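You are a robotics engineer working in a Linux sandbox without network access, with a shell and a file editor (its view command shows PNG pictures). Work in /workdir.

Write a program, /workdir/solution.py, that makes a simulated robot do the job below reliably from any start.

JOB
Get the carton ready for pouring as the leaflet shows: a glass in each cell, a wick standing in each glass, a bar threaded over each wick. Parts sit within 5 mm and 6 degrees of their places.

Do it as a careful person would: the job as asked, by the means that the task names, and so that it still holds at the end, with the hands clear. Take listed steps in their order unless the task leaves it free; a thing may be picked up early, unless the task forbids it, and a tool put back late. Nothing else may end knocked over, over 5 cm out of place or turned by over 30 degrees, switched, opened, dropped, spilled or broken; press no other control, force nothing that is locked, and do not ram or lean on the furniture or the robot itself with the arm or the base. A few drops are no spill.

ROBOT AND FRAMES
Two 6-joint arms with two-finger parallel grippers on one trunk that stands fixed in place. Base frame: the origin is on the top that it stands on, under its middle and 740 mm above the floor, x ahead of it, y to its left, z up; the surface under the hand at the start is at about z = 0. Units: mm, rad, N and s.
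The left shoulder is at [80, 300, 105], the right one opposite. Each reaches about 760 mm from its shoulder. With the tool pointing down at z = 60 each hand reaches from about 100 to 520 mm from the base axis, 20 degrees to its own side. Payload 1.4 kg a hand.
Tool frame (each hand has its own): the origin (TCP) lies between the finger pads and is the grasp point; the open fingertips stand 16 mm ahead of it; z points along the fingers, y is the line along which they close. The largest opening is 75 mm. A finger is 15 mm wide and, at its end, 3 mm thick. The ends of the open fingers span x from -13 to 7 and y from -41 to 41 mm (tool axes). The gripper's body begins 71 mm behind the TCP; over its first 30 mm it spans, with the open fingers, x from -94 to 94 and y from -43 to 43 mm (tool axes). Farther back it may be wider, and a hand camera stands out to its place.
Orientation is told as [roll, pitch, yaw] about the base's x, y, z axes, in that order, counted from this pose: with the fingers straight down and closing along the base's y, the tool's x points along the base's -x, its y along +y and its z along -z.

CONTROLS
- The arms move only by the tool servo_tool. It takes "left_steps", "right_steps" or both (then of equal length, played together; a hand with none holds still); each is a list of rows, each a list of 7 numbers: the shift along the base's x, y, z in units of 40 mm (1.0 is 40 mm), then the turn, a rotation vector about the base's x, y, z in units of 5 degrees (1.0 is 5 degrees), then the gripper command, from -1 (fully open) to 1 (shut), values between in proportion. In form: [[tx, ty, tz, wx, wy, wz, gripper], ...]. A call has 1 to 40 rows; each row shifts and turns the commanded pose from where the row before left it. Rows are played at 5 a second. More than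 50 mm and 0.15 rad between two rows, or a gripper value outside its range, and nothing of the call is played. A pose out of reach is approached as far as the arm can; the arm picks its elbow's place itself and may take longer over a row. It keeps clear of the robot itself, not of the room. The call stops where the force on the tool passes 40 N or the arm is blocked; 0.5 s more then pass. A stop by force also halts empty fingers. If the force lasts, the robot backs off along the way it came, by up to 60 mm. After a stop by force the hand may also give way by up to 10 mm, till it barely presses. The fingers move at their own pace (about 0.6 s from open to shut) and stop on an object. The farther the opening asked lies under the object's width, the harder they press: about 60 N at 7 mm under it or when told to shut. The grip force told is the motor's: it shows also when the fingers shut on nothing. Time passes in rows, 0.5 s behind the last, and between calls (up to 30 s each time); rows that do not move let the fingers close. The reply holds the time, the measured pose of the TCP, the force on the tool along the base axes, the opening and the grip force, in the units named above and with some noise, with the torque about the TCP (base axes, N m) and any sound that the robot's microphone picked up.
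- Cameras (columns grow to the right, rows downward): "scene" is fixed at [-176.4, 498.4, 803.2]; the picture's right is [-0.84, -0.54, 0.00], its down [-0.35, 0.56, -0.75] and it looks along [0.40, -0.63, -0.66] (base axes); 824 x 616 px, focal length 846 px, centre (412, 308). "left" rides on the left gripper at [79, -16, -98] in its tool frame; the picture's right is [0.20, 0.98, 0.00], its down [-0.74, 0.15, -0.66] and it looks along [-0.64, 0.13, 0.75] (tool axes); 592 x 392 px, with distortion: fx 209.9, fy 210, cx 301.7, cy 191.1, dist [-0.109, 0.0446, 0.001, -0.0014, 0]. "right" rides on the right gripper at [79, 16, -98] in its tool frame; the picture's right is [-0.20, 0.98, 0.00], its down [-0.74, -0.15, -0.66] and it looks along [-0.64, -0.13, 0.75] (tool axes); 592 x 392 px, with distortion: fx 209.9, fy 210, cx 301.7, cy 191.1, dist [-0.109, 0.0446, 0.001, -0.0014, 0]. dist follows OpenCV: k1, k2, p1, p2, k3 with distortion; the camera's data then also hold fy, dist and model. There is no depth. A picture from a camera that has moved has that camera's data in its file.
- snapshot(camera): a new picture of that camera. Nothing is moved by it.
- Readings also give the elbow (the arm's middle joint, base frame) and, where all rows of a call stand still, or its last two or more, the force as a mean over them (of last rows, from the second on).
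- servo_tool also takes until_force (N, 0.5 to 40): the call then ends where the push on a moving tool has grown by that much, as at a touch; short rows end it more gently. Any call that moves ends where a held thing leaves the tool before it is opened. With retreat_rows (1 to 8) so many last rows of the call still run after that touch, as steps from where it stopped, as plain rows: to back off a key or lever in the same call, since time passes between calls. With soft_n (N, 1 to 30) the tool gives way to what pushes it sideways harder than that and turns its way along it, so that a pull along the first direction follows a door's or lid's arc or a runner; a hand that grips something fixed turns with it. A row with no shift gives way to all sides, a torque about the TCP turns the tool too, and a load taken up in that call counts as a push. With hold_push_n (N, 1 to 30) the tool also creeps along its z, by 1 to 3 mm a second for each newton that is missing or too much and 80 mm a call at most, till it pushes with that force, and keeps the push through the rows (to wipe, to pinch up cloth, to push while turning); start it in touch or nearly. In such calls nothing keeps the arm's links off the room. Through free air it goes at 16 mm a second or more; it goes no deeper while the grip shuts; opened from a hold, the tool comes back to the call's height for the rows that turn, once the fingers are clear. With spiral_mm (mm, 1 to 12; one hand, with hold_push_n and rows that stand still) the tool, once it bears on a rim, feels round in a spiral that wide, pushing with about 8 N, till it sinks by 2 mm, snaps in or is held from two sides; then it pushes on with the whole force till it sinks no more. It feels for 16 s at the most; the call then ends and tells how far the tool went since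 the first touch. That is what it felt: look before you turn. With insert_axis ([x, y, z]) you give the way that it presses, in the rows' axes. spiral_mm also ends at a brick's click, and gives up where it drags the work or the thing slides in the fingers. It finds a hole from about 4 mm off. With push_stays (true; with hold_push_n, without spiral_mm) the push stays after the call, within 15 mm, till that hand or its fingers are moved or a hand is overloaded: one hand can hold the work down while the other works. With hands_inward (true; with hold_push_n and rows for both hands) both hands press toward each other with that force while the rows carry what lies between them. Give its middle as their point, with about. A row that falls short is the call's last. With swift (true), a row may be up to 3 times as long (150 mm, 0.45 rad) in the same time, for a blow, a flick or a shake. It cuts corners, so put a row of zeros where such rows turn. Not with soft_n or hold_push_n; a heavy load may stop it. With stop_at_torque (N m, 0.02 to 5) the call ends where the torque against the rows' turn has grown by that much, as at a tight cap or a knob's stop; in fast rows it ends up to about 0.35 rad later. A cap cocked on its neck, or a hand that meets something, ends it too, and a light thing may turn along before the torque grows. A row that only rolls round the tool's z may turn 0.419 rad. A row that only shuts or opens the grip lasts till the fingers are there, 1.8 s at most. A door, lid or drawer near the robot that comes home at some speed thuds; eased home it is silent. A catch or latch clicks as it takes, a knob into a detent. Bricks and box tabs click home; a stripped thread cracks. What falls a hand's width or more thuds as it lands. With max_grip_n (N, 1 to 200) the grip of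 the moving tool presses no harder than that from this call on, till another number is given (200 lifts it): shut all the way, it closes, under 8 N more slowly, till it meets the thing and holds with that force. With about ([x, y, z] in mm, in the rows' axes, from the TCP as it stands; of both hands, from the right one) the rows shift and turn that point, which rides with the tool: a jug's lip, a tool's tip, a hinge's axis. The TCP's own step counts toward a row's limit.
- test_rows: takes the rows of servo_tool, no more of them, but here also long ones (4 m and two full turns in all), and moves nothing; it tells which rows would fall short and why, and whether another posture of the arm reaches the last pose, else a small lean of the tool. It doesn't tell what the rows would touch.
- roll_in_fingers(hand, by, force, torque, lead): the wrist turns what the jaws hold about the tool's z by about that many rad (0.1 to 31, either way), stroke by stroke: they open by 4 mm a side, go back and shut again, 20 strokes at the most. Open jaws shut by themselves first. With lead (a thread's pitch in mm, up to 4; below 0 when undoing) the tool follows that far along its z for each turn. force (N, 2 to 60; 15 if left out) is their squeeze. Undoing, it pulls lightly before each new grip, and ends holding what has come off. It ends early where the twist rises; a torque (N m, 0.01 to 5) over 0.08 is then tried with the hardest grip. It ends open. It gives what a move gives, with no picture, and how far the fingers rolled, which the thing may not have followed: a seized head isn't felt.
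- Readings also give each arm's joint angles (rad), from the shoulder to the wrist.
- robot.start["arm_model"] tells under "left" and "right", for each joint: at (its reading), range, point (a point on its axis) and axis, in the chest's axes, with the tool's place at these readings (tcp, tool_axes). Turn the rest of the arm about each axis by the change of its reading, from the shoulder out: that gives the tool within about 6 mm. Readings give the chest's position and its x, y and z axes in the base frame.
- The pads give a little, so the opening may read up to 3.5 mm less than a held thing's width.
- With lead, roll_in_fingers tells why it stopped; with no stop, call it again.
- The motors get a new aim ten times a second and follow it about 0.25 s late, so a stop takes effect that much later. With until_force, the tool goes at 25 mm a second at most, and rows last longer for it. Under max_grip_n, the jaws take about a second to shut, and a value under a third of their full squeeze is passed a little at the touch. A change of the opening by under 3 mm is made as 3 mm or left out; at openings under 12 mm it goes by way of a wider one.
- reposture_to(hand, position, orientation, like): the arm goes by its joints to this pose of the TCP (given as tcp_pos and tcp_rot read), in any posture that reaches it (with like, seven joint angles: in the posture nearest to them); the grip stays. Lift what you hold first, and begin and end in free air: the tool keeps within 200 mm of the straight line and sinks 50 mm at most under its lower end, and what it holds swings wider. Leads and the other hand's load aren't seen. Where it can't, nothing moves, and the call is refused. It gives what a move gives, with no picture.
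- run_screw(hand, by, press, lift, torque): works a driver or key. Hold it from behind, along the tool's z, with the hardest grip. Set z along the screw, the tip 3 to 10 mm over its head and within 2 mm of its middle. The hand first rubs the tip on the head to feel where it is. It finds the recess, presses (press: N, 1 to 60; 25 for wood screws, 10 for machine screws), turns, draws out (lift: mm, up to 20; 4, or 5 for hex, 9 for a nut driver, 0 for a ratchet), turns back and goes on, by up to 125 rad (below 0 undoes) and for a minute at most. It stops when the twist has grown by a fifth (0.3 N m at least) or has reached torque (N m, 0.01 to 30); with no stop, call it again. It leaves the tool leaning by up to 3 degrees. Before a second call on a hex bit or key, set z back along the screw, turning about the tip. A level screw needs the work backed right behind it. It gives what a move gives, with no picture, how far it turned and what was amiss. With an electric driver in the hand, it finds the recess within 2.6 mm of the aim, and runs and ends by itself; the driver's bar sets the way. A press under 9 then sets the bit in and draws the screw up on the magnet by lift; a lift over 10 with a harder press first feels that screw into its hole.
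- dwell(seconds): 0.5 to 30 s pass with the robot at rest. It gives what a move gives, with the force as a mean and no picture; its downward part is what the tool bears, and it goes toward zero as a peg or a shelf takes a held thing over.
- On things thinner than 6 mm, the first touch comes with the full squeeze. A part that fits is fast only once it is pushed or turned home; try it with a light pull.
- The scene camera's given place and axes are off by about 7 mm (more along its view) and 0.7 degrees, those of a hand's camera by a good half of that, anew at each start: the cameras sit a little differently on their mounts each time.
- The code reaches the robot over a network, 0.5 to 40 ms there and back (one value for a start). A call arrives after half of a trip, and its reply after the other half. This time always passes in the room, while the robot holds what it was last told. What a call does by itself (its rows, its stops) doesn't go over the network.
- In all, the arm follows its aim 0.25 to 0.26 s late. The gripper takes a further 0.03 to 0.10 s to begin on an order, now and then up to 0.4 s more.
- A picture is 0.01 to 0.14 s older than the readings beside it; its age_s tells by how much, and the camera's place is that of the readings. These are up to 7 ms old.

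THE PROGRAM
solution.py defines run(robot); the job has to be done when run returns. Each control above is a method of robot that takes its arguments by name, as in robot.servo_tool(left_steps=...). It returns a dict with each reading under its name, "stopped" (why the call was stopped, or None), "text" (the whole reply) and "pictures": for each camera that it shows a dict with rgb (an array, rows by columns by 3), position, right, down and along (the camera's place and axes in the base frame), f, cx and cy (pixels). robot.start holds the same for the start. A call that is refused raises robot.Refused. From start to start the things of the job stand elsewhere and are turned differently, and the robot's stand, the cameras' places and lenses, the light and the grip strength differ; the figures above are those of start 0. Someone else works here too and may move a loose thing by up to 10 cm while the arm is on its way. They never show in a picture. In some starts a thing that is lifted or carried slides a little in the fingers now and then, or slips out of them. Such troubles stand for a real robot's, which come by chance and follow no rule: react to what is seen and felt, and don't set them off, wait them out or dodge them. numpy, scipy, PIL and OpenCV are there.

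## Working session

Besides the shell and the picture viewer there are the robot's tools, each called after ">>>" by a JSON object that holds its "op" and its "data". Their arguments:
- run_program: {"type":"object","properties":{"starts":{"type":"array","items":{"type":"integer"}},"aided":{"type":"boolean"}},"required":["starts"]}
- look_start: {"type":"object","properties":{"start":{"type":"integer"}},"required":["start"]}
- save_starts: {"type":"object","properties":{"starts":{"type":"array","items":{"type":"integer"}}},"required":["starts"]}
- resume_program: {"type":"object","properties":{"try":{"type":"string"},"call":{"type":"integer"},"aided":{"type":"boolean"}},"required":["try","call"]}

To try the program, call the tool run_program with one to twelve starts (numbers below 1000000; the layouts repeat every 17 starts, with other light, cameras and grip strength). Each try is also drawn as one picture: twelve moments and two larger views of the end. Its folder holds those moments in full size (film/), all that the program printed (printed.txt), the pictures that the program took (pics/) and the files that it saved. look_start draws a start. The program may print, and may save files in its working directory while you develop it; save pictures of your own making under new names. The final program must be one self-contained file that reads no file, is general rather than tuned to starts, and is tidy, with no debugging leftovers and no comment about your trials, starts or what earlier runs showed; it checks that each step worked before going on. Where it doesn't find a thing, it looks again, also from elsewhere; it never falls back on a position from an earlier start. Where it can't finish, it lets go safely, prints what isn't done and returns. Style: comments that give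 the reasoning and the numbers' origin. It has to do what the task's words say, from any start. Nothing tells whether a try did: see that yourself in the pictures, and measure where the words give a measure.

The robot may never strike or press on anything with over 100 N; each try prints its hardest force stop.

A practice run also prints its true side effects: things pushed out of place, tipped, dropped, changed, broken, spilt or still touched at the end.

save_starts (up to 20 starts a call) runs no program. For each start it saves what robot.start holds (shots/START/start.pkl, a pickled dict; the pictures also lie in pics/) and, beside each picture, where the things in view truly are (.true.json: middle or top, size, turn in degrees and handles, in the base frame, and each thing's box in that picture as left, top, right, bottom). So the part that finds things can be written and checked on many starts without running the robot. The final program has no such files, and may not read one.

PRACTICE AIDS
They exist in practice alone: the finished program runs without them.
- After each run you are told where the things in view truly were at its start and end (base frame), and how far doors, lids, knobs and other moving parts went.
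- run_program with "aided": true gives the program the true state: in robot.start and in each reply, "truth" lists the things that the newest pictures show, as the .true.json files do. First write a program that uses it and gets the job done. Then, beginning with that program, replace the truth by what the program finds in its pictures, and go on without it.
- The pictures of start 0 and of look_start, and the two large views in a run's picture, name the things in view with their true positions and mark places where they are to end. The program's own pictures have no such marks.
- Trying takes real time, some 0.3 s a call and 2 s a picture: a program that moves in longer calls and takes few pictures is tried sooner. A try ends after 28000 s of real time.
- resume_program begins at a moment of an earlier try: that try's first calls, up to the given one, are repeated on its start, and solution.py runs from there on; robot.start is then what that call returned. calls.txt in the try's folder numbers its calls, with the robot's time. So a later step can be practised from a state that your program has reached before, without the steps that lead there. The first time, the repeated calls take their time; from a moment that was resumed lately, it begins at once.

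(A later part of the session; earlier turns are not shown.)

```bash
#   play     play of the joints that a change of direction takes up
ERRORS = [("base", [0, 0, -1, 0, -0.014, 0], [22, 18, 4, 0.006, 0.007, 0.025]),
          ("zero", [0] * 6, [0.01, 0.008, 0.02, 0.05, 0.025, 0.03]),
          ("mount", [0] * 6, [3.5, 3.5, 3.5, 0.006, 0.006, 0.006]),
          ("sag", [0, 0.0008, 0.001, 0.009, 0.01, 0], [1e-5, 0.0004, 0.002, 0.004, 0.004, 1e-5]),
          ("lean", [0, 0, 0, 0.004, 0.001, 0], [1e-5, 0.001, 1e-5, 0.005, 0.002, 1e-5]),
          ("play", [0.0027, 0.001, 0.001, 0.0013, 0.0023, 0.005], [0.001, 0.0007, 0.001, 0.001, 0.0015, 0.005])]
EXPECTED_ERRORS = np.concatenate([row[1] for row in ERRORS])
ERROR_DEVIATIONS = np.concatenate([row[2] for row in ERRORS])
# What that model leaves unexplained in each joint.
JOINT_SCATTER = np.array([1.0, 0.7, 0.7, 1.0, 1.5, 2.5]) * 1e-3
# Rough masses (kg) of the links from the upper arm on; the fitted sag sets their scale.
LINK_MASSES = np.array([0.7, 1.0, 0.5, 0.4, 0.7])
# How far the command must lead each joint before it slides, and how far off it then comes to rest.
FRICTION = np.array([5.5, 16, 13, 11.5, 9, 9]) * 1e-3
LANDING_SCATTER = 2.5e-3


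class Linkage:
    """Where an arm's tool truly is at given joint readings, learnt from located pictures."""

    def __init__(self, start, side, base):
        model = start["arm_model"][side]
        chest = frame_of(place=start["chest position"])
        self.zero_at = np.array(model["at"])[JOINTS]
        self.limits = np.array(model["range"])[JOINTS].T
        self.points = carried(chest, np.array(model["point"])[JOINTS])
        self.axes = unit(np.array(model["axis"])[JOINTS])
        self.tool = chest @ axes_frame(model["tool_axes"], model["tcp"])
        picture = start["pictures"][side]
        camera = axes_frame([picture[name] for name in ("right", "down", "along")], picture["position"])
        self.given_mount = inverse(self.tool) @ camera
        self.given_base = base
        self.errors = EXPECTED_ERRORS.copy()
        self.doubt = np.diag(ERROR_DEVIATIONS ** 2)
        self.fixes = []
        self.mount_fix = None

    @property
    def base(self):
        """The robot's base in the board's frame, as this arm has it."""
        foot = frame_of(place=self.points[0])
        return self.given_base @ stepped(foot, self.errors[:6]) @ inverse(foot)

    @property
    def mount(self):
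        return stepped(self.given_mount, self.errors[12:18])

    @property
    def play(self):
        return np.maximum(self.errors[30:], 1e-3)

    def chain(self, joints, base=np.eye(4)):
        """The tool's frame, and a point and the axis of each joint, for a faultless arm."""
        angles = joints - self.zero_at
        rotations = turn(angles[..., None] * self.axes)
        links = frame_of(rotations, self.points - np.einsum("...jab,jb->...ja", rotations, self.points))
        frame, points, axes = np.broadcast_to(base, angles.shape[:-1] + (4, 4)), [], []
        for j in range(6):
            points.append(frame[..., :3, :3] @ self.points[j] + frame[..., :3, 3])
            axes.append(frame[..., :3, :3] @ self.axes[j])
            frame = frame @ links[..., j, :, :]
        return frame @ self.tool, np.stack(points, -2), np.stack(axes, -2)

    def joint_terms(self, joints, slack):
        """What sag, lean and play are multiplied with; slack is -1 to 1, by the way last turned."""
        tool, points, axes = self.chain(joints)
        hand = carried(tool, np.array([[-40.0, 0, -85]]))
        centres = np.concatenate([(points[..., 1:5, :] + points[..., 2:, :]) / 2, hand], -2)
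        # Joint j bears the links from its own on.
        weights = np.triu(np.ones((6, 5)), -1) * LINK_MASSES * 9.81e-3
        lever = weights @ centres - weights.sum(1)[:, None] * points
        torque = (np.cross(lever, -Z) * axes).sum(-1)
        return torque, np.tanh(torque / 0.03), -slack + 0 * torque

    def true_chain(self, joints, slack=0):
        zero, sag, lean, play = self.errors[6:12], *self.errors[18:].reshape(3, 6)
        torque, side, lag = self.joint_terms(joints, slack)
        return self.chain(joints + zero + sag * torque + lean * side + play * lag, self.base)

    @staticmethod
    def effects(points, axes, place):
        """The step at `place` per rad of each joint, as columns."""
        return np.swapaxes(np.concatenate([np.cross(axes, place[..., None, :] - points), axes], -1), -1, -2)

    def camera(self, joints, slack):
        """The camera's frame, its step per unit of each error, and the covariance of the rest."""
        tool, points, axes = self.true_chain(joints, slack)
        frame = tool @ self.mount
        effects = self.effects(points, axes, frame[..., :3, 3])
        whole = np.zeros(effects.shape)
        whole[..., :3, :3] = whole[..., 3:, 3:] = self.given_base[:3, :3]
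        lever = frame[..., None, :3, 3] - points[..., :1, :]
        whole[..., :3, 3:] = np.swapaxes(np.cross(self.given_base[:3, :3].T, lever), -1, -2)
        mount = np.zeros(effects.shape)
        mount[..., :3, :3] = mount[..., 3:, 3:] = tool[..., :3, :3]
        terms = [effects * term[..., None, :] for term in self.joint_terms(joints, slack)]
        rest = (effects * JOINT_SCATTER ** 2) @ np.swapaxes(effects, -1, -2) + spread_of(0.25, 0.0007)
        return frame, np.concatenate([whole, effects, mount] + terms, -1), rest

    def learn(self):
        """Fits the error model to all fixes; one that disagrees with the rest loses its weight."""
        if not self.fixes:
            return
        joints, slack, seen, information = map(np.array, zip(*self.fixes))
        for _ in range(3):
            frames, effects, rest = self.camera(joints, slack)
            weights = information - information @ np.linalg.solve(information + np.linalg.inv(rest), information)
            misses = step_between(frames, seen)
            squares = np.einsum("ni,nij,nj->n", misses, weights, misses)
            weights /= 1 + squares[:, None, None] / (3 * max(np.median(squares), 6))
            normal = np.diag(ERROR_DEVIATIONS ** -2) + np.einsum("nia,nib->ab", effects, weights @ effects)
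            pull = ((EXPECTED_ERRORS - self.errors) / ERROR_DEVIATIONS ** 2
                    + np.einsum("nia,nij,nj->a", effects, weights, misses))
            if self.mount_fix:
                mount, weight = self.mount_fix
                normal[12:18, 12:18] += weight
                pull[12:18] += weight @ step_between(self.mount, mount)
            self.doubt = np.linalg.inv(normal)
            self.errors = self.errors + self.doubt @ pull

    def solve(self, frames, seed=None):
        """Joint readings that bring the tool to these frames, and how far (rad) they stay from the
        joints' ends; that is negative where a frame is out of reach."""
        if seed is None:
            # Elbow up, hand down, and the arm turned toward the frame.
            way = (inverse(self.base) @ frames)[..., :3, 3] - self.points[0]
            seed = np.zeros(frames.shape[:-2] + (6,)) + [0, 0.3, 1.6, 0.9, np.pi / 2, 0]
            seed[..., 0] = np.arctan2(way[..., 1], way[..., 0]) * np.sign(self.axes[0, 2])
        joints = seed + np.zeros(frames.shape[:-2] + (6,))
        scale = np.array([1, 1, 1, 200, 200, 200])     # a rad weighs as much as 200 mm
        for _ in range(20):
            tool, points, axes = self.true_chain(joints)
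            miss = step_between(tool, frames) * scale
            if np.abs(miss).max() < 0.02:
                break
            effects = self.effects(points, axes, tool[..., :3, 3]) * scale[:, None]
            back = np.swapaxes(effects, -1, -2)
            step = np.linalg.solve(back @ effects + 100 * np.eye(6), back @ miss[..., None])[..., 0]
            step /= np.maximum(np.abs(step).max(-1, keepdims=True) / 0.5, 1)
            joints = np.clip(joints + step, *self.limits)
        # An elbow under 0.5 rad is all but stretched: the reach then hangs on the model's errors.
        low = np.maximum(self.limits[0], [-9, -9, 0.5, -9, -9, -9])
        room = np.minimum(joints - low, self.limits[1] - joints).min(-1)
        return joints, np.where(length(miss) < 0.5, room, -1.0)


class Arm:
    """One arm with its gripper and camera: its state, and moves that allow for its friction."""

    def __init__(self, robot, side, base):
        self.robot, self.side = robot, side
        self.linkage = Linkage(robot.start, side, base)
        self.joints, self.slack = self.linkage.zero_at.copy(), np.zeros(6)
        self.read(robot.start)
        self.home = self.joints.copy()
        self.aim = self.linkage.chain(self.joints)[0]       # the pose last commanded
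        self.lead = np.array([-FRICTION, FRICTION])         # for turning down, and up
        self.grip = -1.0
        self.held = None                                    # the part in the fingers,
        self.hold = None                                    # and its frame in the tool's
        self.grey = (70, 70, 70)
        self.last_fix = None

    def read(self, reply):
        """Takes the joints from a reply; they are rounded to 0.1 degrees, the TCP is finer."""
        joints = np.array(reply[self.side + "_joint angles"])[JOINTS]
        told = frame_of(Rotation.from_euler("xyz", reply[self.side + "_tcp_rot"]).as_matrix() @ TOOL_DOWN,
                        reply[self.side + "_tcp_pos"])
        tool, points, axes = self.linkage.chain(joints)
        weight = 6e-4 / np.array([0.1] * 3 + [8e-4] * 3)
        effects = self.linkage.effects(points, axes, tool[:3, 3]) * weight[:, None]
        joints += np.linalg.solve(effects.T @ effects + np.eye(6), effects.T @ (step_between(tool, told) * weight))
        self.slack = np.clip(self.slack + (joints - self.joints) / self.linkage.play, -1, 1)
        self.joints, self.gap = joints, reply[self.side + "_finger_gap"]

    def correction(self, place):
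        """What the last picture showed beyond the error model; it holds near where it was taken."""
        if self.last_fix is None:
            return np.eye(4)
        modelled, seen = self.last_fix
        trust = np.exp(-(length(place - modelled[:3, 3]) / 120) ** 2)
        return stepped(modelled, trust * step_between(modelled, seen)) @ inverse(modelled)

    @property
    def tool(self):
        frame = self.linkage.true_chain(self.joints, self.slack)[0]
        return self.correction(frame[:3, 3]) @ frame

    def solve(self, frames):
        """Like Linkage.solve, for frames near the present one."""
        place = frames.reshape(-1, 4, 4)[-1, :3, 3]
        return self.linkage.solve(inverse(self.correction(place)) @ frames, self.joints)

    def play_rows(self, commands, **options):
        """Plays these joint commands, one a row; rows too long for the controller are split."""
        rows = []
        for frame in self.linkage.chain(np.array(commands))[0]:
            step = step_between(self.aim, frame)
            parts = int(max(length(step[:3]) / 48, length(step[3:]) / 0.145)) + 1
            row = np.concatenate([step[:3] / 40, np.degrees(step[3:]) / 5]) / parts
            rows += [row.tolist() + [self.grip]] * parts
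            self.aim = frame
        for first in range(0, len(rows), 40):
            reply = self.robot.servo_tool(**{self.side + "_steps": rows[first:first + 40]}, **options)
            self.read(reply)
            if reply["stopped"]:
                self.aim = self.linkage.chain(self.joints)[0]
                raise Trouble(f"the {self.side} arm stopped: {reply['stopped']}")

    def follow(self, path, pace):
        """Goes through these joint readings at about `pace` mm a row.

        A joint sticks until its command leads it by its friction.  So each joint that has to turn
        gets that lead at once, and loses it again at the end, so that it does not creep on.
        """
        knots = np.vstack([self.joints, path])
        tools = self.linkage.chain(knots)[0]
        spans = np.maximum(length(np.diff(tools[:, :3, 3], axis=0)), 250 * np.abs(np.diff(knots, axis=0)).max(1))
        marks = np.concatenate([[0], np.cumsum(spans + 1e-6)])
        # Half speed in the first and last row eases the start and the stop.
        speeds = np.ones(int(marks[-1] / pace) + 2)
        speeds[[0, -1]] = 0.5
        times = np.concatenate([[0], np.cumsum(speeds)]) / speeds.sum() * marks[-1]
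        wanted = np.stack([np.interp(times, marks, column) for column in knots.T], 1)
        ways = np.sign(np.diff(wanted, axis=0)) * (np.ptp(wanted, axis=0) > 1e-3)
        ways = np.vstack([ways[:1], ways, ways[-1:], 0 * ways[-1:]])
        wanted = np.vstack([wanted, wanted[-1], wanted[-1]])
        self.play_rows(wanted + self.lead.mean(0) + ways * np.diff(self.lead, axis=0) / 2)
        # The friction changes with the posture; what each joint fell short tells how.
        for j in np.flatnonzero(ways[-2]):
            self.lead[int(ways[-2, j] > 0), j] += 0.3 * np.clip(wanted[-1, j] - self.joints[j], -0.012, 0.012)

    def glide(self, goal, pace=6):
        """Moves the tool to a frame near by, along a straight line."""
        start = self.tool
        step = step_between(start, goal)
        shares = np.linspace(0, 1, 2 + int(length(step[:3]) / 10))[1:]
        path, room = self.solve(stepped(start, np.outer(shares, step)))
        if room.min() < 0:
            raise Trouble(f"the {self.side} arm cannot reach there")
        self.follow(path, pace)

    def settle(self, goal, limits, point=np.zeros(3), tries=8):
        """Brings a point of the tool to where it is in the goal frame; tells if that worked.

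        The limits are the misses allowed: level, in height, and in angle.  Every joint that
        moves comes to rest a little off, so each try turns only those that help more than that.
        """
        scale = 1 / np.repeat(limits, [2, 1, 3])
        for attempt in range(tries + 1):
            tool, (_, points, axes) = self.tool, self.linkage.true_chain(self.joints, self.slack)
            at = tool @ frame_of(place=point)
            miss = step_between(at, goal @ frame_of(place=point)) * scale
            close = max(length(miss[:2]), abs(miss[2]), length(miss[3:])) < 1
            if close or attempt == tries:
                return close
            effects = self.linkage.effects(points, axes, at[:3, 3]) * scale[:, None]
            choices = []
            for moving in list(itertools.product((False, True), repeat=6))[1:]:
                chosen, step = effects[:, list(moving)], np.zeros(6)
                step[list(moving)] = np.linalg.lstsq(chosen, miss, rcond=None)[0]
                cost = length(miss - effects @ step) ** 2 + (chosen ** 2).sum() * (0.5 * LANDING_SCATTER) ** 2
                choices.append((cost, step))
            step = min(choices, key=lambda choice: choice[0])[1]
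            # A joint that reverses has to cross its play before the link follows.
            step += (np.sign(step) - self.slack) * self.linkage.play * (step != 0)
            self.follow([self.joints + step], 4)

    def open_to(self, gap):
        self.grip = 1 - 2 * min(gap, WIDEST) / WIDEST
        self.play_rows([self.joints + self.lead.mean(0)])

    def shut(self, force):
        self.grip = 1.0
        self.play_rows([self.joints + self.lead.mean(0)] * 3, max_grip_n=force)

    def body(self, joints, gap):
        """Balls (centres and radii) that enclose the hand, wrist and forearm at these readings."""
        tool, points, _ = self.linkage.true_chain(joints)
        camera = self.linkage.mount[:3, 3]
        fingers = np.concatenate([finger_points(gap, side) for side in (-1, 1)])
        # The slide under the fingers is 100 x 125 mm when open; the camera is a 20 mm cube on a rod.
        slide = grid(np.linspace(-82, -4, 5), np.linspace(-1, 1, 6) * max(38, gap / 2 + 14), [-70, -90])
        rod = np.linspace(camera + [6, 0, -7], [-15, 0, -135], 6)
        motor = grid([-44], [0], [-120, -150, -180])
        forearm = points[..., 3:4, :] + np.linspace(0, 1, 6)[:, None] * (points[..., 2:3, :] - points[..., 3:4, :])
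        centres = [carried(tool, np.concatenate([fingers, slide, rod, motor])), points[..., 4:5, :], forearm]
        radii = np.repeat([0, 13, 18, 9, 36, 38, 42], [len(fingers), len(slide), 1, 5, 3, 1, 6])
        return np.concatenate(centres, -2), radii

    def snapshot(self):
        """A new view from this hand, at the frame that the error model expects."""
        picture = self.robot.snapshot(camera=self.side)["pictures"][self.side]
        view = View(picture, self.linkage.camera(self.joints, self.slack)[0])
        view.joints, view.slack, view.gap = self.joints.copy(), self.slack.copy(), self.gap
        return view

    def locate(self, view, solids):
        """Locates one of this hand's views on the board, and learns from it; tells if it could."""
        linkage = self.linkage
        view.frame, effects, rest = linkage.camera(view.joints, view.slack)
        tool = view.frame @ inverse(linkage.mount)
        view.covered[:] = 0
        # Until the fingers have been seen, the camera's 4 mm doubt shifts them by up to 14 px.
        margin = 2 if linkage.mount_fix else 14
        for side in (-1, 1):
            for top, bottom in ((-15, 16), (-60, -12)):
                points = finger_points(view.gap, side, 3.0, top)
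                view.cover(carried(tool, points[points[:, 2] < bottom]), margin)
        view.cover(carried(tool, grid([-94, 4], [-66, 66], [-57, -100])), margin)
        grey = board_grey(view)
        self.grey = self.grey if grey is None else grey
        view.balance(self.grey)
        fit = view.fit = locate_camera(view, effects @ linkage.doubt @ effects.T + 2 * rest, solids)
        if fit.good:
            linkage.fixes.append((view.joints, view.slack, fit.unbiased, fit.information))
            linkage.learn()
        view.tool = view.frame @ inverse(linkage.mount)
        self.last_fix = (linkage.true_chain(view.joints, view.slack)[0], view.tool) if fit.good else None
        return fit.good

    def find_fingers(self, views):
        """Measures the camera's place on the hand by the open fingers' outline in these views.

        The fingers are dark and stand still in the picture, so the brightest that each pixel ever
        was shows them against a light ground.
        """
        linkage, view = self.linkage, views[-1]
        kept = view.frame, view.covered, view.channels
        grey = np.max([each.channels["grey"] for each in views], 0)
        view.channels, view.covered = {"light": np.minimum(grey, 1.8) ** 2.2 / 2.2}, 0 * view.covered
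        edges = finger_edges(view.gap)
        dark = cv2.GaussianBlur(np.clip(1.4 - grey, -0.3, 0.3), (0, 0), 1.5)
        spread = np.diag(ERROR_DEVIATIONS[12:18] ** 2)

        def score(steps):
            mounts = inverse(stepped(linkage.given_mount, steps))
            inside, outside = (view.sample(dark, view.pixels(carried(mounts, edges.points + k * unit(edges.high))))
                               for k in (-1.5, 1.5))
            return (inside - outside).sum(1)

        def observe(frame, reach):
            view.frame = frame
            return [view.measure(edges, reach)]

        start = stepped(linkage.given_mount, climb(score, spread))
        fit = Fit(observe, linkage.given_mount, spread, (4, 3, 2, 2), start, camera=True)
        view.frame, view.covered, view.channels = kept
        self.finger_fit = fit
        if fit.share > 0.7:
            linkage.mount_fix = (fit.unbiased, fit.information)
        return fit.share > 0.7


EOF
cat > dev/t8.py <<'EOF'
import sys,pickle,time,json; sys.path.insert(0,'dev')
exec(''.join(open('src/'+f).read() for f in ('10_base.py','20_view.py','30_board.py','40_arm.py')))
np.set_printoptions(precision=1,suppress=True,linewidth=200)
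for s in range(17):
    st=pickle.load(open(f'shots/{s}/start.pkl','rb')); t=time.time()
    v,base=find_board(st['pictures']['scene']); b=inverse(base)
    c=[t['centre'] for t in json.load(open(f'shots/{s}/pics/000_scene.true.json'))['things'] if t['name']=='pouring carton'][0]
    f=locate_camera(v,spread_of(1,.001),[])
    print(s,b[:2,3]-c[:2],'%.1f'%np.degrees(heading_of(b)),f.count,'%.2f'%f.share,'%.1fs'%(time.time()-t))
EOF
export OMP_NUM_THREADS=1; python3 dev/t8.py
```

```text
0 [-0.4  3.4] 0.4 710 0.80 1.1s
1 [-6.1  0. ] -0.6 715 0.80 1.1s
2 [6.2 6.8] 0.2 776 0.86 1.2s
3 [4.4 6.8] -0.4 781 0.87 1.2s
4 [-3.5 -5.3] 0.4 711 0.79 1.1s
5 [-18.4  -4.9] -0.9 732 0.83 1.2s
6 [-3.3 -2.4] -0.3 787 0.85 1.0s
7 [14.6 19.7] 0.9 726 0.81 1.1s
8 [ 5.4 -9.3] -0.0 726 0.80 1.0s
9 [ 7.7 -4.5] 0.6 725 0.79 1.0s
10 [-4.2  3.3] 0.0 734 0.82 1.0s
11 [13.4 -2.7] -0.3 790 0.88 1.0s
12 [-1.4 -4.7] -0.3 745 0.83 1.0s
13 [-8.2 -1. ] -0.1 593 0.66 1.0s
14 [-3.1  7.8] 0.6 736 0.82 1.0s
15 [-11.2  20.2] -0.0 710 0.79 1.0s
16 [-10.1  13.8] -0.1 677 0.76 1.0s
```

```bash
cd /workdir && ls -la . src dev runs && cat src/10_base.py
```

```text
.:
total 40
drwxr-xr-x  8 agent agent 4096 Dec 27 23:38 .
drwxr-xr-x 22 root  root  4096 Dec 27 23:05 ..
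drwxr-xr-x  2 agent agent 4096 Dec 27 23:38 dev
drwxr-xr-x  2 agent agent 4096 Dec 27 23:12 pics
drwxr-xr-x 10 agent agent 4096 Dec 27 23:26 runs
drwxr-xr-x 19 agent agent 4096 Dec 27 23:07 shots
-rw-r--r--  1 agent agent 4698 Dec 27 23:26 solution.py
drwxr-xr-x  2 agent agent 4096 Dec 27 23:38 src
drwxr-xr-x  3 agent agent 4096 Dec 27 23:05 start0

dev:
total 96
drwxr-xr-x 2 agent agent 4096 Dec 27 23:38 .
drwxr-xr-x 8 agent agent 4096 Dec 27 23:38 ..
-rw-r--r-- 1 agent agent  793 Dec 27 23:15 an1.py
-rw-r--r-- 1 agent agent  434 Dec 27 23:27 an2.py
-rw-r--r-- 1 agent agent 1503 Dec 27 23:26 arm0.py
-rw-r--r-- 1 agent agent 1433 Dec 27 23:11 base0.py
-rw-r--r-- 1 agent agent 1007 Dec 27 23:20 cam.py
-rw-r--r-- 1 agent agent 1577 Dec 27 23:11 e1.py
-rw-r--r-- 1 agent agent 2980 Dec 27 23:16 e2.py
-rw-r--r-- 1 agent agent 1429 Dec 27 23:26 e3.py
-rw-r--r-- 1 agent agent  460 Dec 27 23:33 f1.py
-rw-r--r-- 1 agent agent 1727 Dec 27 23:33 f2.py
-rw-r--r-- 1 agent agent 2193 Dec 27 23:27 kin.py
-rw-r--r-- 1 agent agent  805 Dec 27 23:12 mont.py
-rw-r--r-- 1 agent agent  796 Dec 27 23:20 t1.py
-rw-r--r-- 1 agent agent  650 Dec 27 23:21 t2.py
-rw-r--r-- 1 agent agent 2091 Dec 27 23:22 t3.py
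-rw-r--r-- 1 agent agent 2777 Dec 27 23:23 t4.py
-rw-r--r-- 1 agent agent 1449 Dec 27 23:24 t5.py
-rw-r--r-- 1 agent agent 2782 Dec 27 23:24 t6.py
-rw-r--r-- 1 agent agent 1009 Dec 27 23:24 t7.py
-rw-r--r-- 1 agent agent  647 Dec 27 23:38 t8.py
-rw-r--r-- 1 agent agent 5874 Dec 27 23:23 trk0.py

runs:
total 40
drwxr-xr-x 10 agent agent 4096 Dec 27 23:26 .
drwxr-xr-x  8 agent agent 4096 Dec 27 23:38 ..
drwxr-xr-x  4 agent agent 4096 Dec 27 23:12 002_start0
drwxr-xr-x  4 agent agent 4096 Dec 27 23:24 003_start0
drwxr-xr-x  4 agent agent 4096 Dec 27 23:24 003_start11
drwxr-xr-x  4 agent agent 4096 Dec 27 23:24 003_start2
drwxr-xr-x  4 agent agent 4096 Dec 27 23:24 003_start9
drwxr-xr-x  4 agent agent 4096 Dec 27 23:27 004_start0
drwxr-xr-x  4 agent agent 4096 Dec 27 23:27 004_start11
drwxr-xr-x  4 agent agent 4096 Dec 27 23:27 004_start2

src:
total 60
drwxr-xr-x 2 agent agent  4096 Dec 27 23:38 .
drwxr-xr-x 8 agent agent  4096 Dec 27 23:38 ..
-rw-r--r-- 1 agent agent  5138 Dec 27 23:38 10_base.py
-rw-r--r-- 1 agent agent 10349 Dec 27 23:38 20_view.py
-rw-r--r-- 1 agent agent  5700 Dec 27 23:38 30_board.py
-rw-r--r-- 1 agent agent 21897 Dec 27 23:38 40_arm.py
"""Gets the carton ready for pouring: four glasses, then four wicks, then four bars.

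The arms read several millimetres and degrees off, while a bar's hole clears its wick by only
2 mm.  So the hand cameras do the measuring: every picture is located against the edges of the
work board and the carton, and these fixes keep an error model of each arm up to date.  Each part
is then measured where it lies, once more in the fingers, and again where it was put.

Lengths are in mm and angles in rad.  Places are told in the board's frame: the origin is on the
table under the board's middle, x points to the leaflet, y away from the rack of bars, z up.
"""

import itertools

import cv2
import numpy as np
from scipy.spatial.transform import Rotation

# ------------------------------------------------------------------------------------------------
# Geometry.  A frame is a 4 x 4 matrix; a step is a shift and a rotation vector in outer axes.
# All helpers also take stacks of them.
# ------------------------------------------------------------------------------------------------

X, Y, Z = np.eye(3)


class Trouble(Exception):
    """A step did not work out; the text tells why."""


def turn(vector):
    vector = np.asarray(vector, float)
    return Rotation.from_rotvec(vector.reshape(-1, 3)).as_matrix().reshape(vector.shape + (3,))


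def turn_vector(matrix):
    return Rotation.from_matrix(matrix.reshape(-1, 3, 3)).as_rotvec().reshape(matrix.shape[:-1])


def frame_of(rotation=np.eye(3), place=(0, 0, 0)):
    rotation, place = np.asarray(rotation, float), np.asarray(place, float)
    frame = np.zeros(np.broadcast_shapes(rotation.shape[:-2], place.shape[:-1]) + (4, 4))
    frame[..., :3, :3], frame[..., :3, 3], frame[..., 3, 3] = rotation, place, 1
    return frame


def axes_frame(axes, place):
    """The frame with these three rounded axes, made square again."""
    return frame_of(turn(turn_vector(np.array(axes, float).T)), place)


def spun(angle, place=(0, 0, 0)):
    return frame_of(turn(np.multiply.outer(angle, Z)), place)


def shifted(frame, shift):
    return frame_of(frame[..., :3, :3], frame[..., :3, 3] + shift)


def stepped(frame, step):
    return frame_of(turn(step[..., 3:]) @ frame[..., :3, :3], frame[..., :3, 3] + step[..., :3])


def step_between(start, end):
    spin = turn_vector(end[..., :3, :3] @ np.swapaxes(start[..., :3, :3], -1, -2))
    return np.concatenate([end[..., :3, 3] - start[..., :3, 3], spin], -1)


def carried(frame, points):
    """Points given in a frame, told in the outer one."""
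    return points @ np.swapaxes(frame[..., :3, :3], -1, -2) + frame[..., None, :3, 3]


def inverse(frame):
    return np.linalg.inv(frame)


def length(vectors):
    return np.linalg.norm(vectors, axis=-1)


def unit(vectors):
    return vectors / (length(vectors)[..., None] + 1e-12)


def grid(*ranges):
    return np.stack(np.meshgrid(*ranges, indexing="ij"), -1).reshape(-1, len(ranges)).astype(float)


def ring(radius, z, count):
    angle = np.arange(count) * 2 * np.pi / count
    return np.stack([radius * np.cos(angle), radius * np.sin(angle), z + 0 * angle], -1)


def tilt_of(frame):
    return np.arccos(np.clip(frame[..., 2, 2], -1, 1))


def heading_of(frame):
    return np.arctan2(frame[..., 1, 0], frame[..., 0, 0])


class Solid:
    """A box with these half sizes, or a cone (half height, lower and upper radius) along z."""

    def __init__(self, frame, size, cone=False):
        self.frame, self.size, self.cone = frame, np.array(size, float), cone

    @classmethod
    def between(cls, low, high):
        return cls(frame_of(place=np.add(low, high) / 2), np.subtract(high, low) / 2)

    def distance(self, points):
        local = (points - self.frame[:3, 3]) @ self.frame[:3, :3]
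        if self.cone:
            half, lower, upper = self.size
            radius = np.interp(local[..., 2], [-half, half], [lower, upper])
            beyond = np.stack([np.hypot(local[..., 0], local[..., 1]) - radius,
                               np.abs(local[..., 2]) - half], -1)
        else:
            beyond = np.abs(local) - self.size
        return length(np.maximum(beyond, 0)) + np.minimum(beyond.max(-1), 0)

    def hides(self, eye, points):
        """Which of the points lie behind this solid (a cone counts as a cylinder)."""
        start = (eye - self.frame[:3, 3]) @ self.frame[:3, :3]
        ray = (points - eye) @ self.frame[:3, :3] + 1e-9
        if self.cone:
            half, radius = self.size[0], self.size[1:].max()
            flat = (ray[..., :2] ** 2).sum(-1)
            middle = -(ray[..., :2] @ start[:2]) / flat
            spread = np.sqrt(np.maximum(middle ** 2 - (start[:2] @ start[:2] - radius ** 2) / flat, 0))
            one = np.stack([middle - spread, (-half - start[2]) / ray[..., 2]], -1)
            other = np.stack([middle + spread, (half - start[2]) / ray[..., 2]], -1)
        else:
            one, other = (-self.size - start) / ray, (self.size - start) / ray
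        enters, leaves = np.minimum(one, other).max(-1), np.maximum(one, other).min(-1)
        return (enters < leaves) & (enters < 0.997) & (leaves > 0)
```

```bash
cd /workdir && cat src/20_view.py src/30_board.py
```

```text
# ------------------------------------------------------------------------------------------------
# Pictures, and fitting known outlines to them
# ------------------------------------------------------------------------------------------------

class Edges:
    """Points on edges, with the edge's direction and the side on which the channel is higher.

    With ridge, the points lie on a thin line that is higher than both of its sides.
    """

    def __init__(self, points, along, high, channel="warm", ridge=False):
        self.points = np.asarray(points, float)
        self.along = np.broadcast_to(along, self.points.shape)
        self.high = np.broadcast_to(high, self.points.shape)
        self.channel, self.ridge = channel, ridge

    @classmethod
    def line(cls, start, end, high, spacing, trim=2.5, **kind):
        start, end = np.array(start, float), np.array(end, float)
        span = length(end - start)
        places = np.linspace(trim, span - trim, max(2, int(span / spacing)))
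        return cls(start + np.outer(places, unit(end - start)), unit(end - start), high, **kind)

    @classmethod
    def loop(cls, corners, inward, spacing, **kind):
        """A level polygon, given anticlockwise; inward is 1 if its inside is higher, else -1."""
        corners = np.array(corners, float)
        return cls.join([cls.line(a, b, inward * np.cross(Z, unit(b - a)), spacing, **kind)
                         for a, b in zip(corners, np.roll(corners, -1, 0))])

    @classmethod
    def join(cls, parts):
        return cls(*(np.concatenate([getattr(part, name) for part in parts])
                     for name in ("points", "along", "high")), parts[0].channel, parts[0].ridge)

    def placed(self, frame):
        rotation = frame[:3, :3].T
        return Edges(carried(frame, self.points), self.along @ rotation, self.high @ rotation,
                     self.channel, self.ridge)

    def only(self, keep):
        return Edges(self.points[keep], self.along[keep], self.high[keep], self.channel, self.ridge)


def rectangle(x0, x1, y0, y1, z):
    return [(x0, y0, z), (x1, y0, z), (x1, y1, z), (x0, y1, z)]


class View:
    """One picture with its camera's frame; `covered` marks the pixels of the camera's own hand."""

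    def __init__(self, picture, frame):
        self.rgb = np.asarray(picture["rgb"])
        self.focal = np.array([picture["f"], picture.get("fy", picture["f"])])
        self.centre = np.array([picture["cx"], picture["cy"]])
        self.distortion = np.asarray(picture.get("dist", np.zeros(5)), float)
        self.frame = frame
        self.covered = np.zeros(self.rgb.shape[:2], np.uint8)
        self.channels = {}

    @property
    def eye(self):
        return self.frame[:3, 3]

    def pixels(self, local):
        """Where points given in the camera's own axes appear; those behind it land far outside."""
        depth = np.maximum(local[..., 2], 1e-3)
        x, y = np.clip(local[..., 0] / depth, -4, 4), np.clip(local[..., 1] / depth, -4, 4)
        x = np.where(local[..., 2] < 10, 4, x)
        k1, k2, p1, p2, k3 = self.distortion
        r2 = x * x + y * y
        gain = 1 + r2 * (k1 + r2 * (k2 + r2 * k3))
        bent = [x * gain + 2 * p1 * x * y + p2 * (r2 + 2 * x * x),
                y * gain + p1 * (r2 + 2 * y * y) + 2 * p2 * x * y]
        return np.stack(bent, -1) * self.focal + self.centre

    def project(self, points):
        return self.pixels((points - self.eye) @ self.frame[:3, :3])

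    def sample(self, image, pixels):
        """Bilinear samples of an image, or of the channel with that name."""
        image = self.channels[image] if isinstance(image, str) else image
        count = pixels.size // 2
        # cv2.remap wants a map of under 32767 columns and rows.
        flat = np.zeros((count // 1024 + 1, 1024, 2), np.float32)
        flat.reshape(-1, 2)[:count] = pixels.reshape(-1, 2)
        values = cv2.remap(image, flat, None, cv2.INTER_LINEAR, borderMode=cv2.BORDER_REPLICATE)
        return values.reshape((-1,) + image.shape[2:])[:count].reshape(pixels.shape[:-1] + image.shape[2:])

    def shows(self, pixels, margin=3):
        height, width = self.covered.shape
        inside = ((pixels >= margin) & (pixels <= [width - 1 - margin, height - 1 - margin])).all(-1)
        return inside & (self.sample(self.covered, pixels) == 0)

    def cover(self, points, margin):
        """Marks the convex outline of these points, widened by so many pixels, as hidden."""
        pixels = np.clip(self.project(points), -2000, 2000)
        outline = cv2.convexHull(np.round(pixels).astype(np.int32))
        cv2.fillConvexPoly(self.covered, outline, 1)
        if margin:
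            cv2.polylines(self.covered, [outline], True, 1, 2 * margin)

    def balance(self, grey):
        """Makes the channels, with colours told as multiples of the board's dark grey.

        That takes out exposure and colour cast.  Edges are sought in linear light (gamma 2.2),
        in which the lens's blur does not shift them.
        """
        red, green, blue = np.moveaxis(self.rgb / np.asarray(grey, np.float32), -1, 0).astype(np.float32)
        total = red + green + blue + 0.3
        self.channels = {
            "warm": (red ** 2.2 - blue ** 2.2) / 2.2,
            "light": ((red + green + blue) / 3) ** 2.2 / 2.2,
            "grey": (red + green + blue) / 3,
            "wood": cv2.GaussianBlur(1.5 * (red - blue) / total, (0, 0), 0.8),
            "teal": cv2.GaussianBlur(1.5 * (green - red) / total, (0, 0), 0.8),
        }

    def measure(self, edges, reach, solids=()):
        """Seeks each visible edge point up to `reach` pixels to either side.

        Returns the points, how many pixels the edge moves per mm that they move, how many pixels
        off it was found, and a weight from 0 (no edge there) to 1.
        """
        pixels = self.project(edges.points)
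        seen = self.shows(pixels, 4)
        for solid in solids:
            seen &= ~solid.hides(self.eye, edges.points)
        edges, pixels = edges.only(seen), pixels[seen]
        slope = (self.project(edges.points[:, None] + 0.1 * np.eye(3)) - pixels[:, None]) / 0.1
        along = unit(np.einsum("ni,nij->nj", edges.along, slope))
        across = along[:, ::-1] * [-1, 1]
        across *= np.where(np.einsum("ni,nij,nj->n", edges.high, slope, across) < 0, -1, 1)[:, None]
        offsets = np.arange(-reach - 2, reach + 2.01, 0.5)
        spots = (pixels[:, None, None] + offsets[:, None, None] * across[:, None, None]
                 + np.array([-1.2, 0, 1.2])[:, None] * along[:, None, None])
        profile = self.sample(edges.channel, spots).mean(2)
        if edges.ridge:
            response = profile[:, 4:-4] - (profile[:, :-8] + profile[:, 8:]) / 2
        else:
            response = profile[:, 6:-2] - profile[:, 2:-6]
        offsets = offsets[4:-4]
        best = np.argmax(response * (1 - 0.3 * (offsets / reach) ** 2), 1)
        inner = np.clip(best, 1, len(offsets) - 2)
        before, peak, after = (response[np.arange(len(best)), inner + k] for k in (-1, 0, 1))
        vertex = 0.5 * (before - after) / np.minimum(before - 2 * peak + after, -1e-6)
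        # A bright side blooms by about 0.2 px.  The grain makes steps of up to 0.06.
        found = offsets[inner] + 0.5 * np.clip(vertex, -1, 1) + (0 if edges.ridge else 0.2)
        weight = np.clip((peak - 0.06) / 0.2, 0, 1) * (best == inner)
        return edges.points, np.einsum("nij,nj->ni", slope, across), found, weight


# Neighbouring edge points err alike (bevels, shading), so each counts as 0.6 px off, about three
# times their scatter.
EDGE_ERROR = 0.6


class Fit:
    """The frame that brings outlines and pictures together, kept near an expected frame.

    `observe(frame, reach)` gives a list of View.measure results; `spread` is the covariance of
    the step from the expected frame.  With camera, the frame is the viewer's and the edges stand
    still.  `share` is the part of the visible outline that was found in its place.
    """

    def __init__(self, observe, expected, spread, reaches, start=None, camera=False):
        self.frame = expected if start is None else start
        prior = np.linalg.inv(spread)
        for reach in reaches:
            points, slope, found, strength = map(np.concatenate, zip(*observe(self.frame, reach)))
            effect = np.hstack([slope, np.cross(points - self.frame[:3, 3], slope)]) * (-1 if camera else 1)
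            pull = prior @ step_between(self.frame, expected)
            step = np.zeros(6)
            for scale in np.maximum(reach / np.array([1, 1.7, 3, 5]), 0.6):
                weight = strength / (1 + ((found - effect @ step) / scale) ** 2) ** 2 / EDGE_ERROR ** 2
                self.information = effect.T @ (weight[:, None] * effect)
                step = np.linalg.solve(self.information + prior, effect.T @ (weight * found) + pull)
            self.frame = stepped(self.frame, step)
        rest = found - effect @ step
        self.count = int(((np.abs(rest) < 1) & (strength > 0.2)).sum())
        self.share = self.count / max(len(rest), 1)
        self.spread = np.linalg.inv(self.information + prior)
        # What the pictures say by themselves; the weak extra term keeps unseen directions still.
        weak = np.diag([1e-3] * 3 + [10] * 3)
        self.unbiased = stepped(self.frame, np.linalg.solve(self.information + weak, effect.T @ (weight * rest)))


def spread_of(shift, spin, rotation=np.eye(3)):
    """The covariance of a step with these standard deviations along and about the given axes."""
    both = np.kron(np.eye(2), rotation)
    deviations = np.concatenate([np.broadcast_to(shift, 3), np.broadcast_to(spin, 3)])
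    return both @ np.diag(deviations ** 2.0) @ both.T


def climb(score, spread, rounds=6, count=300):
    """The step that scores best, by drawing steps and narrowing in on the best tenth of them."""
    chance = np.random.default_rng(0)
    prior, middle = np.linalg.inv(spread), np.zeros(len(spread))
    for _ in range(rounds):
        steps = chance.multivariate_normal(middle, spread, count, method="cholesky")
        merit = score(steps) - 0.5 * np.einsum("ni,ij,nj->n", steps, prior, steps)
        best = steps[np.argsort(-merit)[:count // 10]]
        middle, spread = best.mean(0), np.cov(best.T) + 0.15 * spread
    return middle


# ------------------------------------------------------------------------------------------------
# The work board and what is fixed on it.  Sizes were measured in the hand cameras' pictures;
# outlines are those of the flat top faces, which bevels make up to 0.8 mm smaller.
# ------------------------------------------------------------------------------------------------

BOARD_TOP = 13.0
MAT = np.array([155.1, 375.5])              # half sizes of the grey face; a 5 mm wooden rim follows
CELLS = [-93.0, -31.0, 31.0, 93.0]          # y of the 51 mm cells' middles
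CELL_FLOOR = 16.0
CARTON_TOP = 46.0
RAIL_TOP = 25.0

TABLE = Solid.between((-900, -1200, -50), (900, 1200, 0))
BOARD = Solid.between((-160, -380, -50), (160, 380, BOARD_TOP))
CARTON = Solid.between((-29.2, -122.1, 0), (29.2, 122.1, CARTON_TOP - 0.5))
STOPS = [Solid.between((-40, -87, 0), (40, 87, 20)), Solid.between((-22, -135, 0), (22, 135, 26.5))]
RAILS = [Solid.between((-114, y - 3.2, 0), (114, y + 3.2, RAIL_TOP - 0.8)) for y in (-325.2, -265.2)]

BOLD_EDGES = Edges.join([Edges.loop(rectangle(-MAT[0], MAT[0], -MAT[1], MAT[1], BOARD_TOP), -1, 6),
                         Edges.loop(rectangle(-29.22, 29.22, -122.15, 122.15, CARTON_TOP), 1, 4)])
ALL_EDGES = Edges.join(
    [BOLD_EDGES]
    + [Edges.loop(rectangle(-25.8, 25.8, max(y - 26.35, -118.8), min(y + 26.35, 118.8), 45.8), -1, 5)
       for y in CELLS]
    + [Edges.loop(rectangle(-114.2, 114.2, y - 3.2, y + 3.2, 24.5), 1, 5) for y in (-325.2, -265.2)]
    + [Edges.line((40.1 * s, -85, 20.4), (40.1 * s, 85, 20.4), -s * X, 5) for s in (-1, 1)]
    + [Edges.line((-22, 135 * s, 26.85), (22, 135 * s, 26.85), -s * Y, 4) for s in (-1, 1)])


def wood_pattern():
    """Points just inside and outside the board's and the carton's outline: 1 on wood, -1 on grey."""
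    loops = [(rectangle(-149, 149, -369, 369, BOARD_TOP), 14, -1), (rectangle(-163, 163, -383, 383, 8), 14, 1),
             (rectangle(-22, 22, -116, 116, 44), 6, 1), (rectangle(-52, 52, -146, 146, 20), 8, -1),
             (rectangle(-100, 100, -325, -265, RAIL_TOP), 12, 1), (rectangle(-100, 100, 265, 325, RAIL_TOP), 12, -1)]
    points = [Edges.loop(corners, 1, spacing).points for corners, spacing, _ in loops]
    return np.concatenate(points), np.concatenate([np.full(len(p), loop[2]) for p, loop in zip(points, loops)])


PATTERN, PATTERN_SIGN = wood_pattern()


def board_grey(view):
    """The colour of the board's grey face in this view, or None if too little of it shows."""
    pixels = view.project(grid(np.linspace(-140, 140, 30), np.linspace(-360, 360, 70), [BOARD_TOP]))
    colours = view.sample(cv2.blur(view.rgb, (5, 5)), pixels[view.shows(pixels)]).astype(float)
    neutral = np.abs(colours[:, :2] - colours[:, 2:]).max(1, initial=0) < 0.1 * colours.sum(1)
    colours = colours[neutral & (colours.sum(1) > 90) & (colours.sum(1) < 400)]
    return np.median(colours, 0) if len(colours) > 40 else None


def pattern_score(view, frames, blur):
    """How well the pattern of wood and grey fits if the camera had each of these frames."""
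    # Wood reads 0.3 to 0.45 in its channel, the grey face 0.
    wood = cv2.GaussianBlur(np.clip(view.channels["wood"] / 0.28, 0, 1) - 0.5, (0, 0), blur)
    pixels = view.pixels(carried(inverse(frames), PATTERN))
    return (view.sample(wood, pixels) * view.shows(pixels)) @ PATTERN_SIGN


def locate_camera(view, spread, solids):
    """Fits the view's camera frame to the board's edges; `spread` tells how far off it may be."""
    expected = view.frame

    def observe(frame, reach):
        view.frame = frame
        # The closely spaced edges would be mistaken for each other in a wide search.
        return [view.measure(BOLD_EDGES if reach > 3 else ALL_EDGES, reach, [CARTON] + solids)]

    start, reaches = None, (4, 3, 2, 2)
    doubt = view.focal[0] * np.sqrt(np.trace(spread[:3, :3]) / view.eye[2] ** 2 + np.trace(spread[3:, 3:]))
    if doubt > 4:
        start = stepped(expected, climb(lambda steps: pattern_score(view, stepped(expected, steps), 2) / 2, spread))
        reaches = (8, 5) + reaches
    fit = Fit(observe, expected, spread, reaches, start, camera=True)
    fit.good = fit.count >= 40 and fit.share > 0.55
    view.frame = fit.frame if fit.good else expected
    return fit


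def find_board(picture):
    """The scene camera's view, located on the board, and the robot's base in the board's frame."""
    given = axes_frame([picture[name] for name in ("right", "down", "along")], picture["position"])
    view = View(picture, given)
    view.balance((70, 70, 70))
    # The board lies somewhere before the robot, with the rack on its right-hand side.
    places = grid(np.arange(200, 520, 14), np.arange(-400, 260, 14), np.radians(np.arange(-40, 41, 4)))
    boards = spun(places[:, 2], places * [1, 1, 0])
    scores = np.concatenate([pattern_score(view, inverse(part) @ given, 3) for part in np.array_split(boards, 20)])
    view.frame = inverse(boards[np.argmax(scores)]) @ given
    grey = board_grey(view)
    if grey is None:
        raise Trouble("the scene camera does not show the work board")
    view.balance(grey)
    # The board's doubt (12 mm, 2 degrees) swings the camera round it; its own is 7 mm, 0.7 degrees.
    swing = np.eye(6)
    swing[:3, 3:] = np.cross(np.eye(3), view.eye).T
    spread = swing @ spread_of((12, 12, 1), (0.002, 0.002, 0.035)) @ swing.T + spread_of(10, 0.012)
    locate_camera(view, spread, [])
    board = given @ inverse(view.frame)
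    # The board lies flat, so its middle is slid along the line of sight on to the table.
    sight = board[:3, 3] - given[:3, 3]
    return view, inverse(spun(heading_of(board), board[:3, 3] - sight * board[2, 3] / sight[2]))
```

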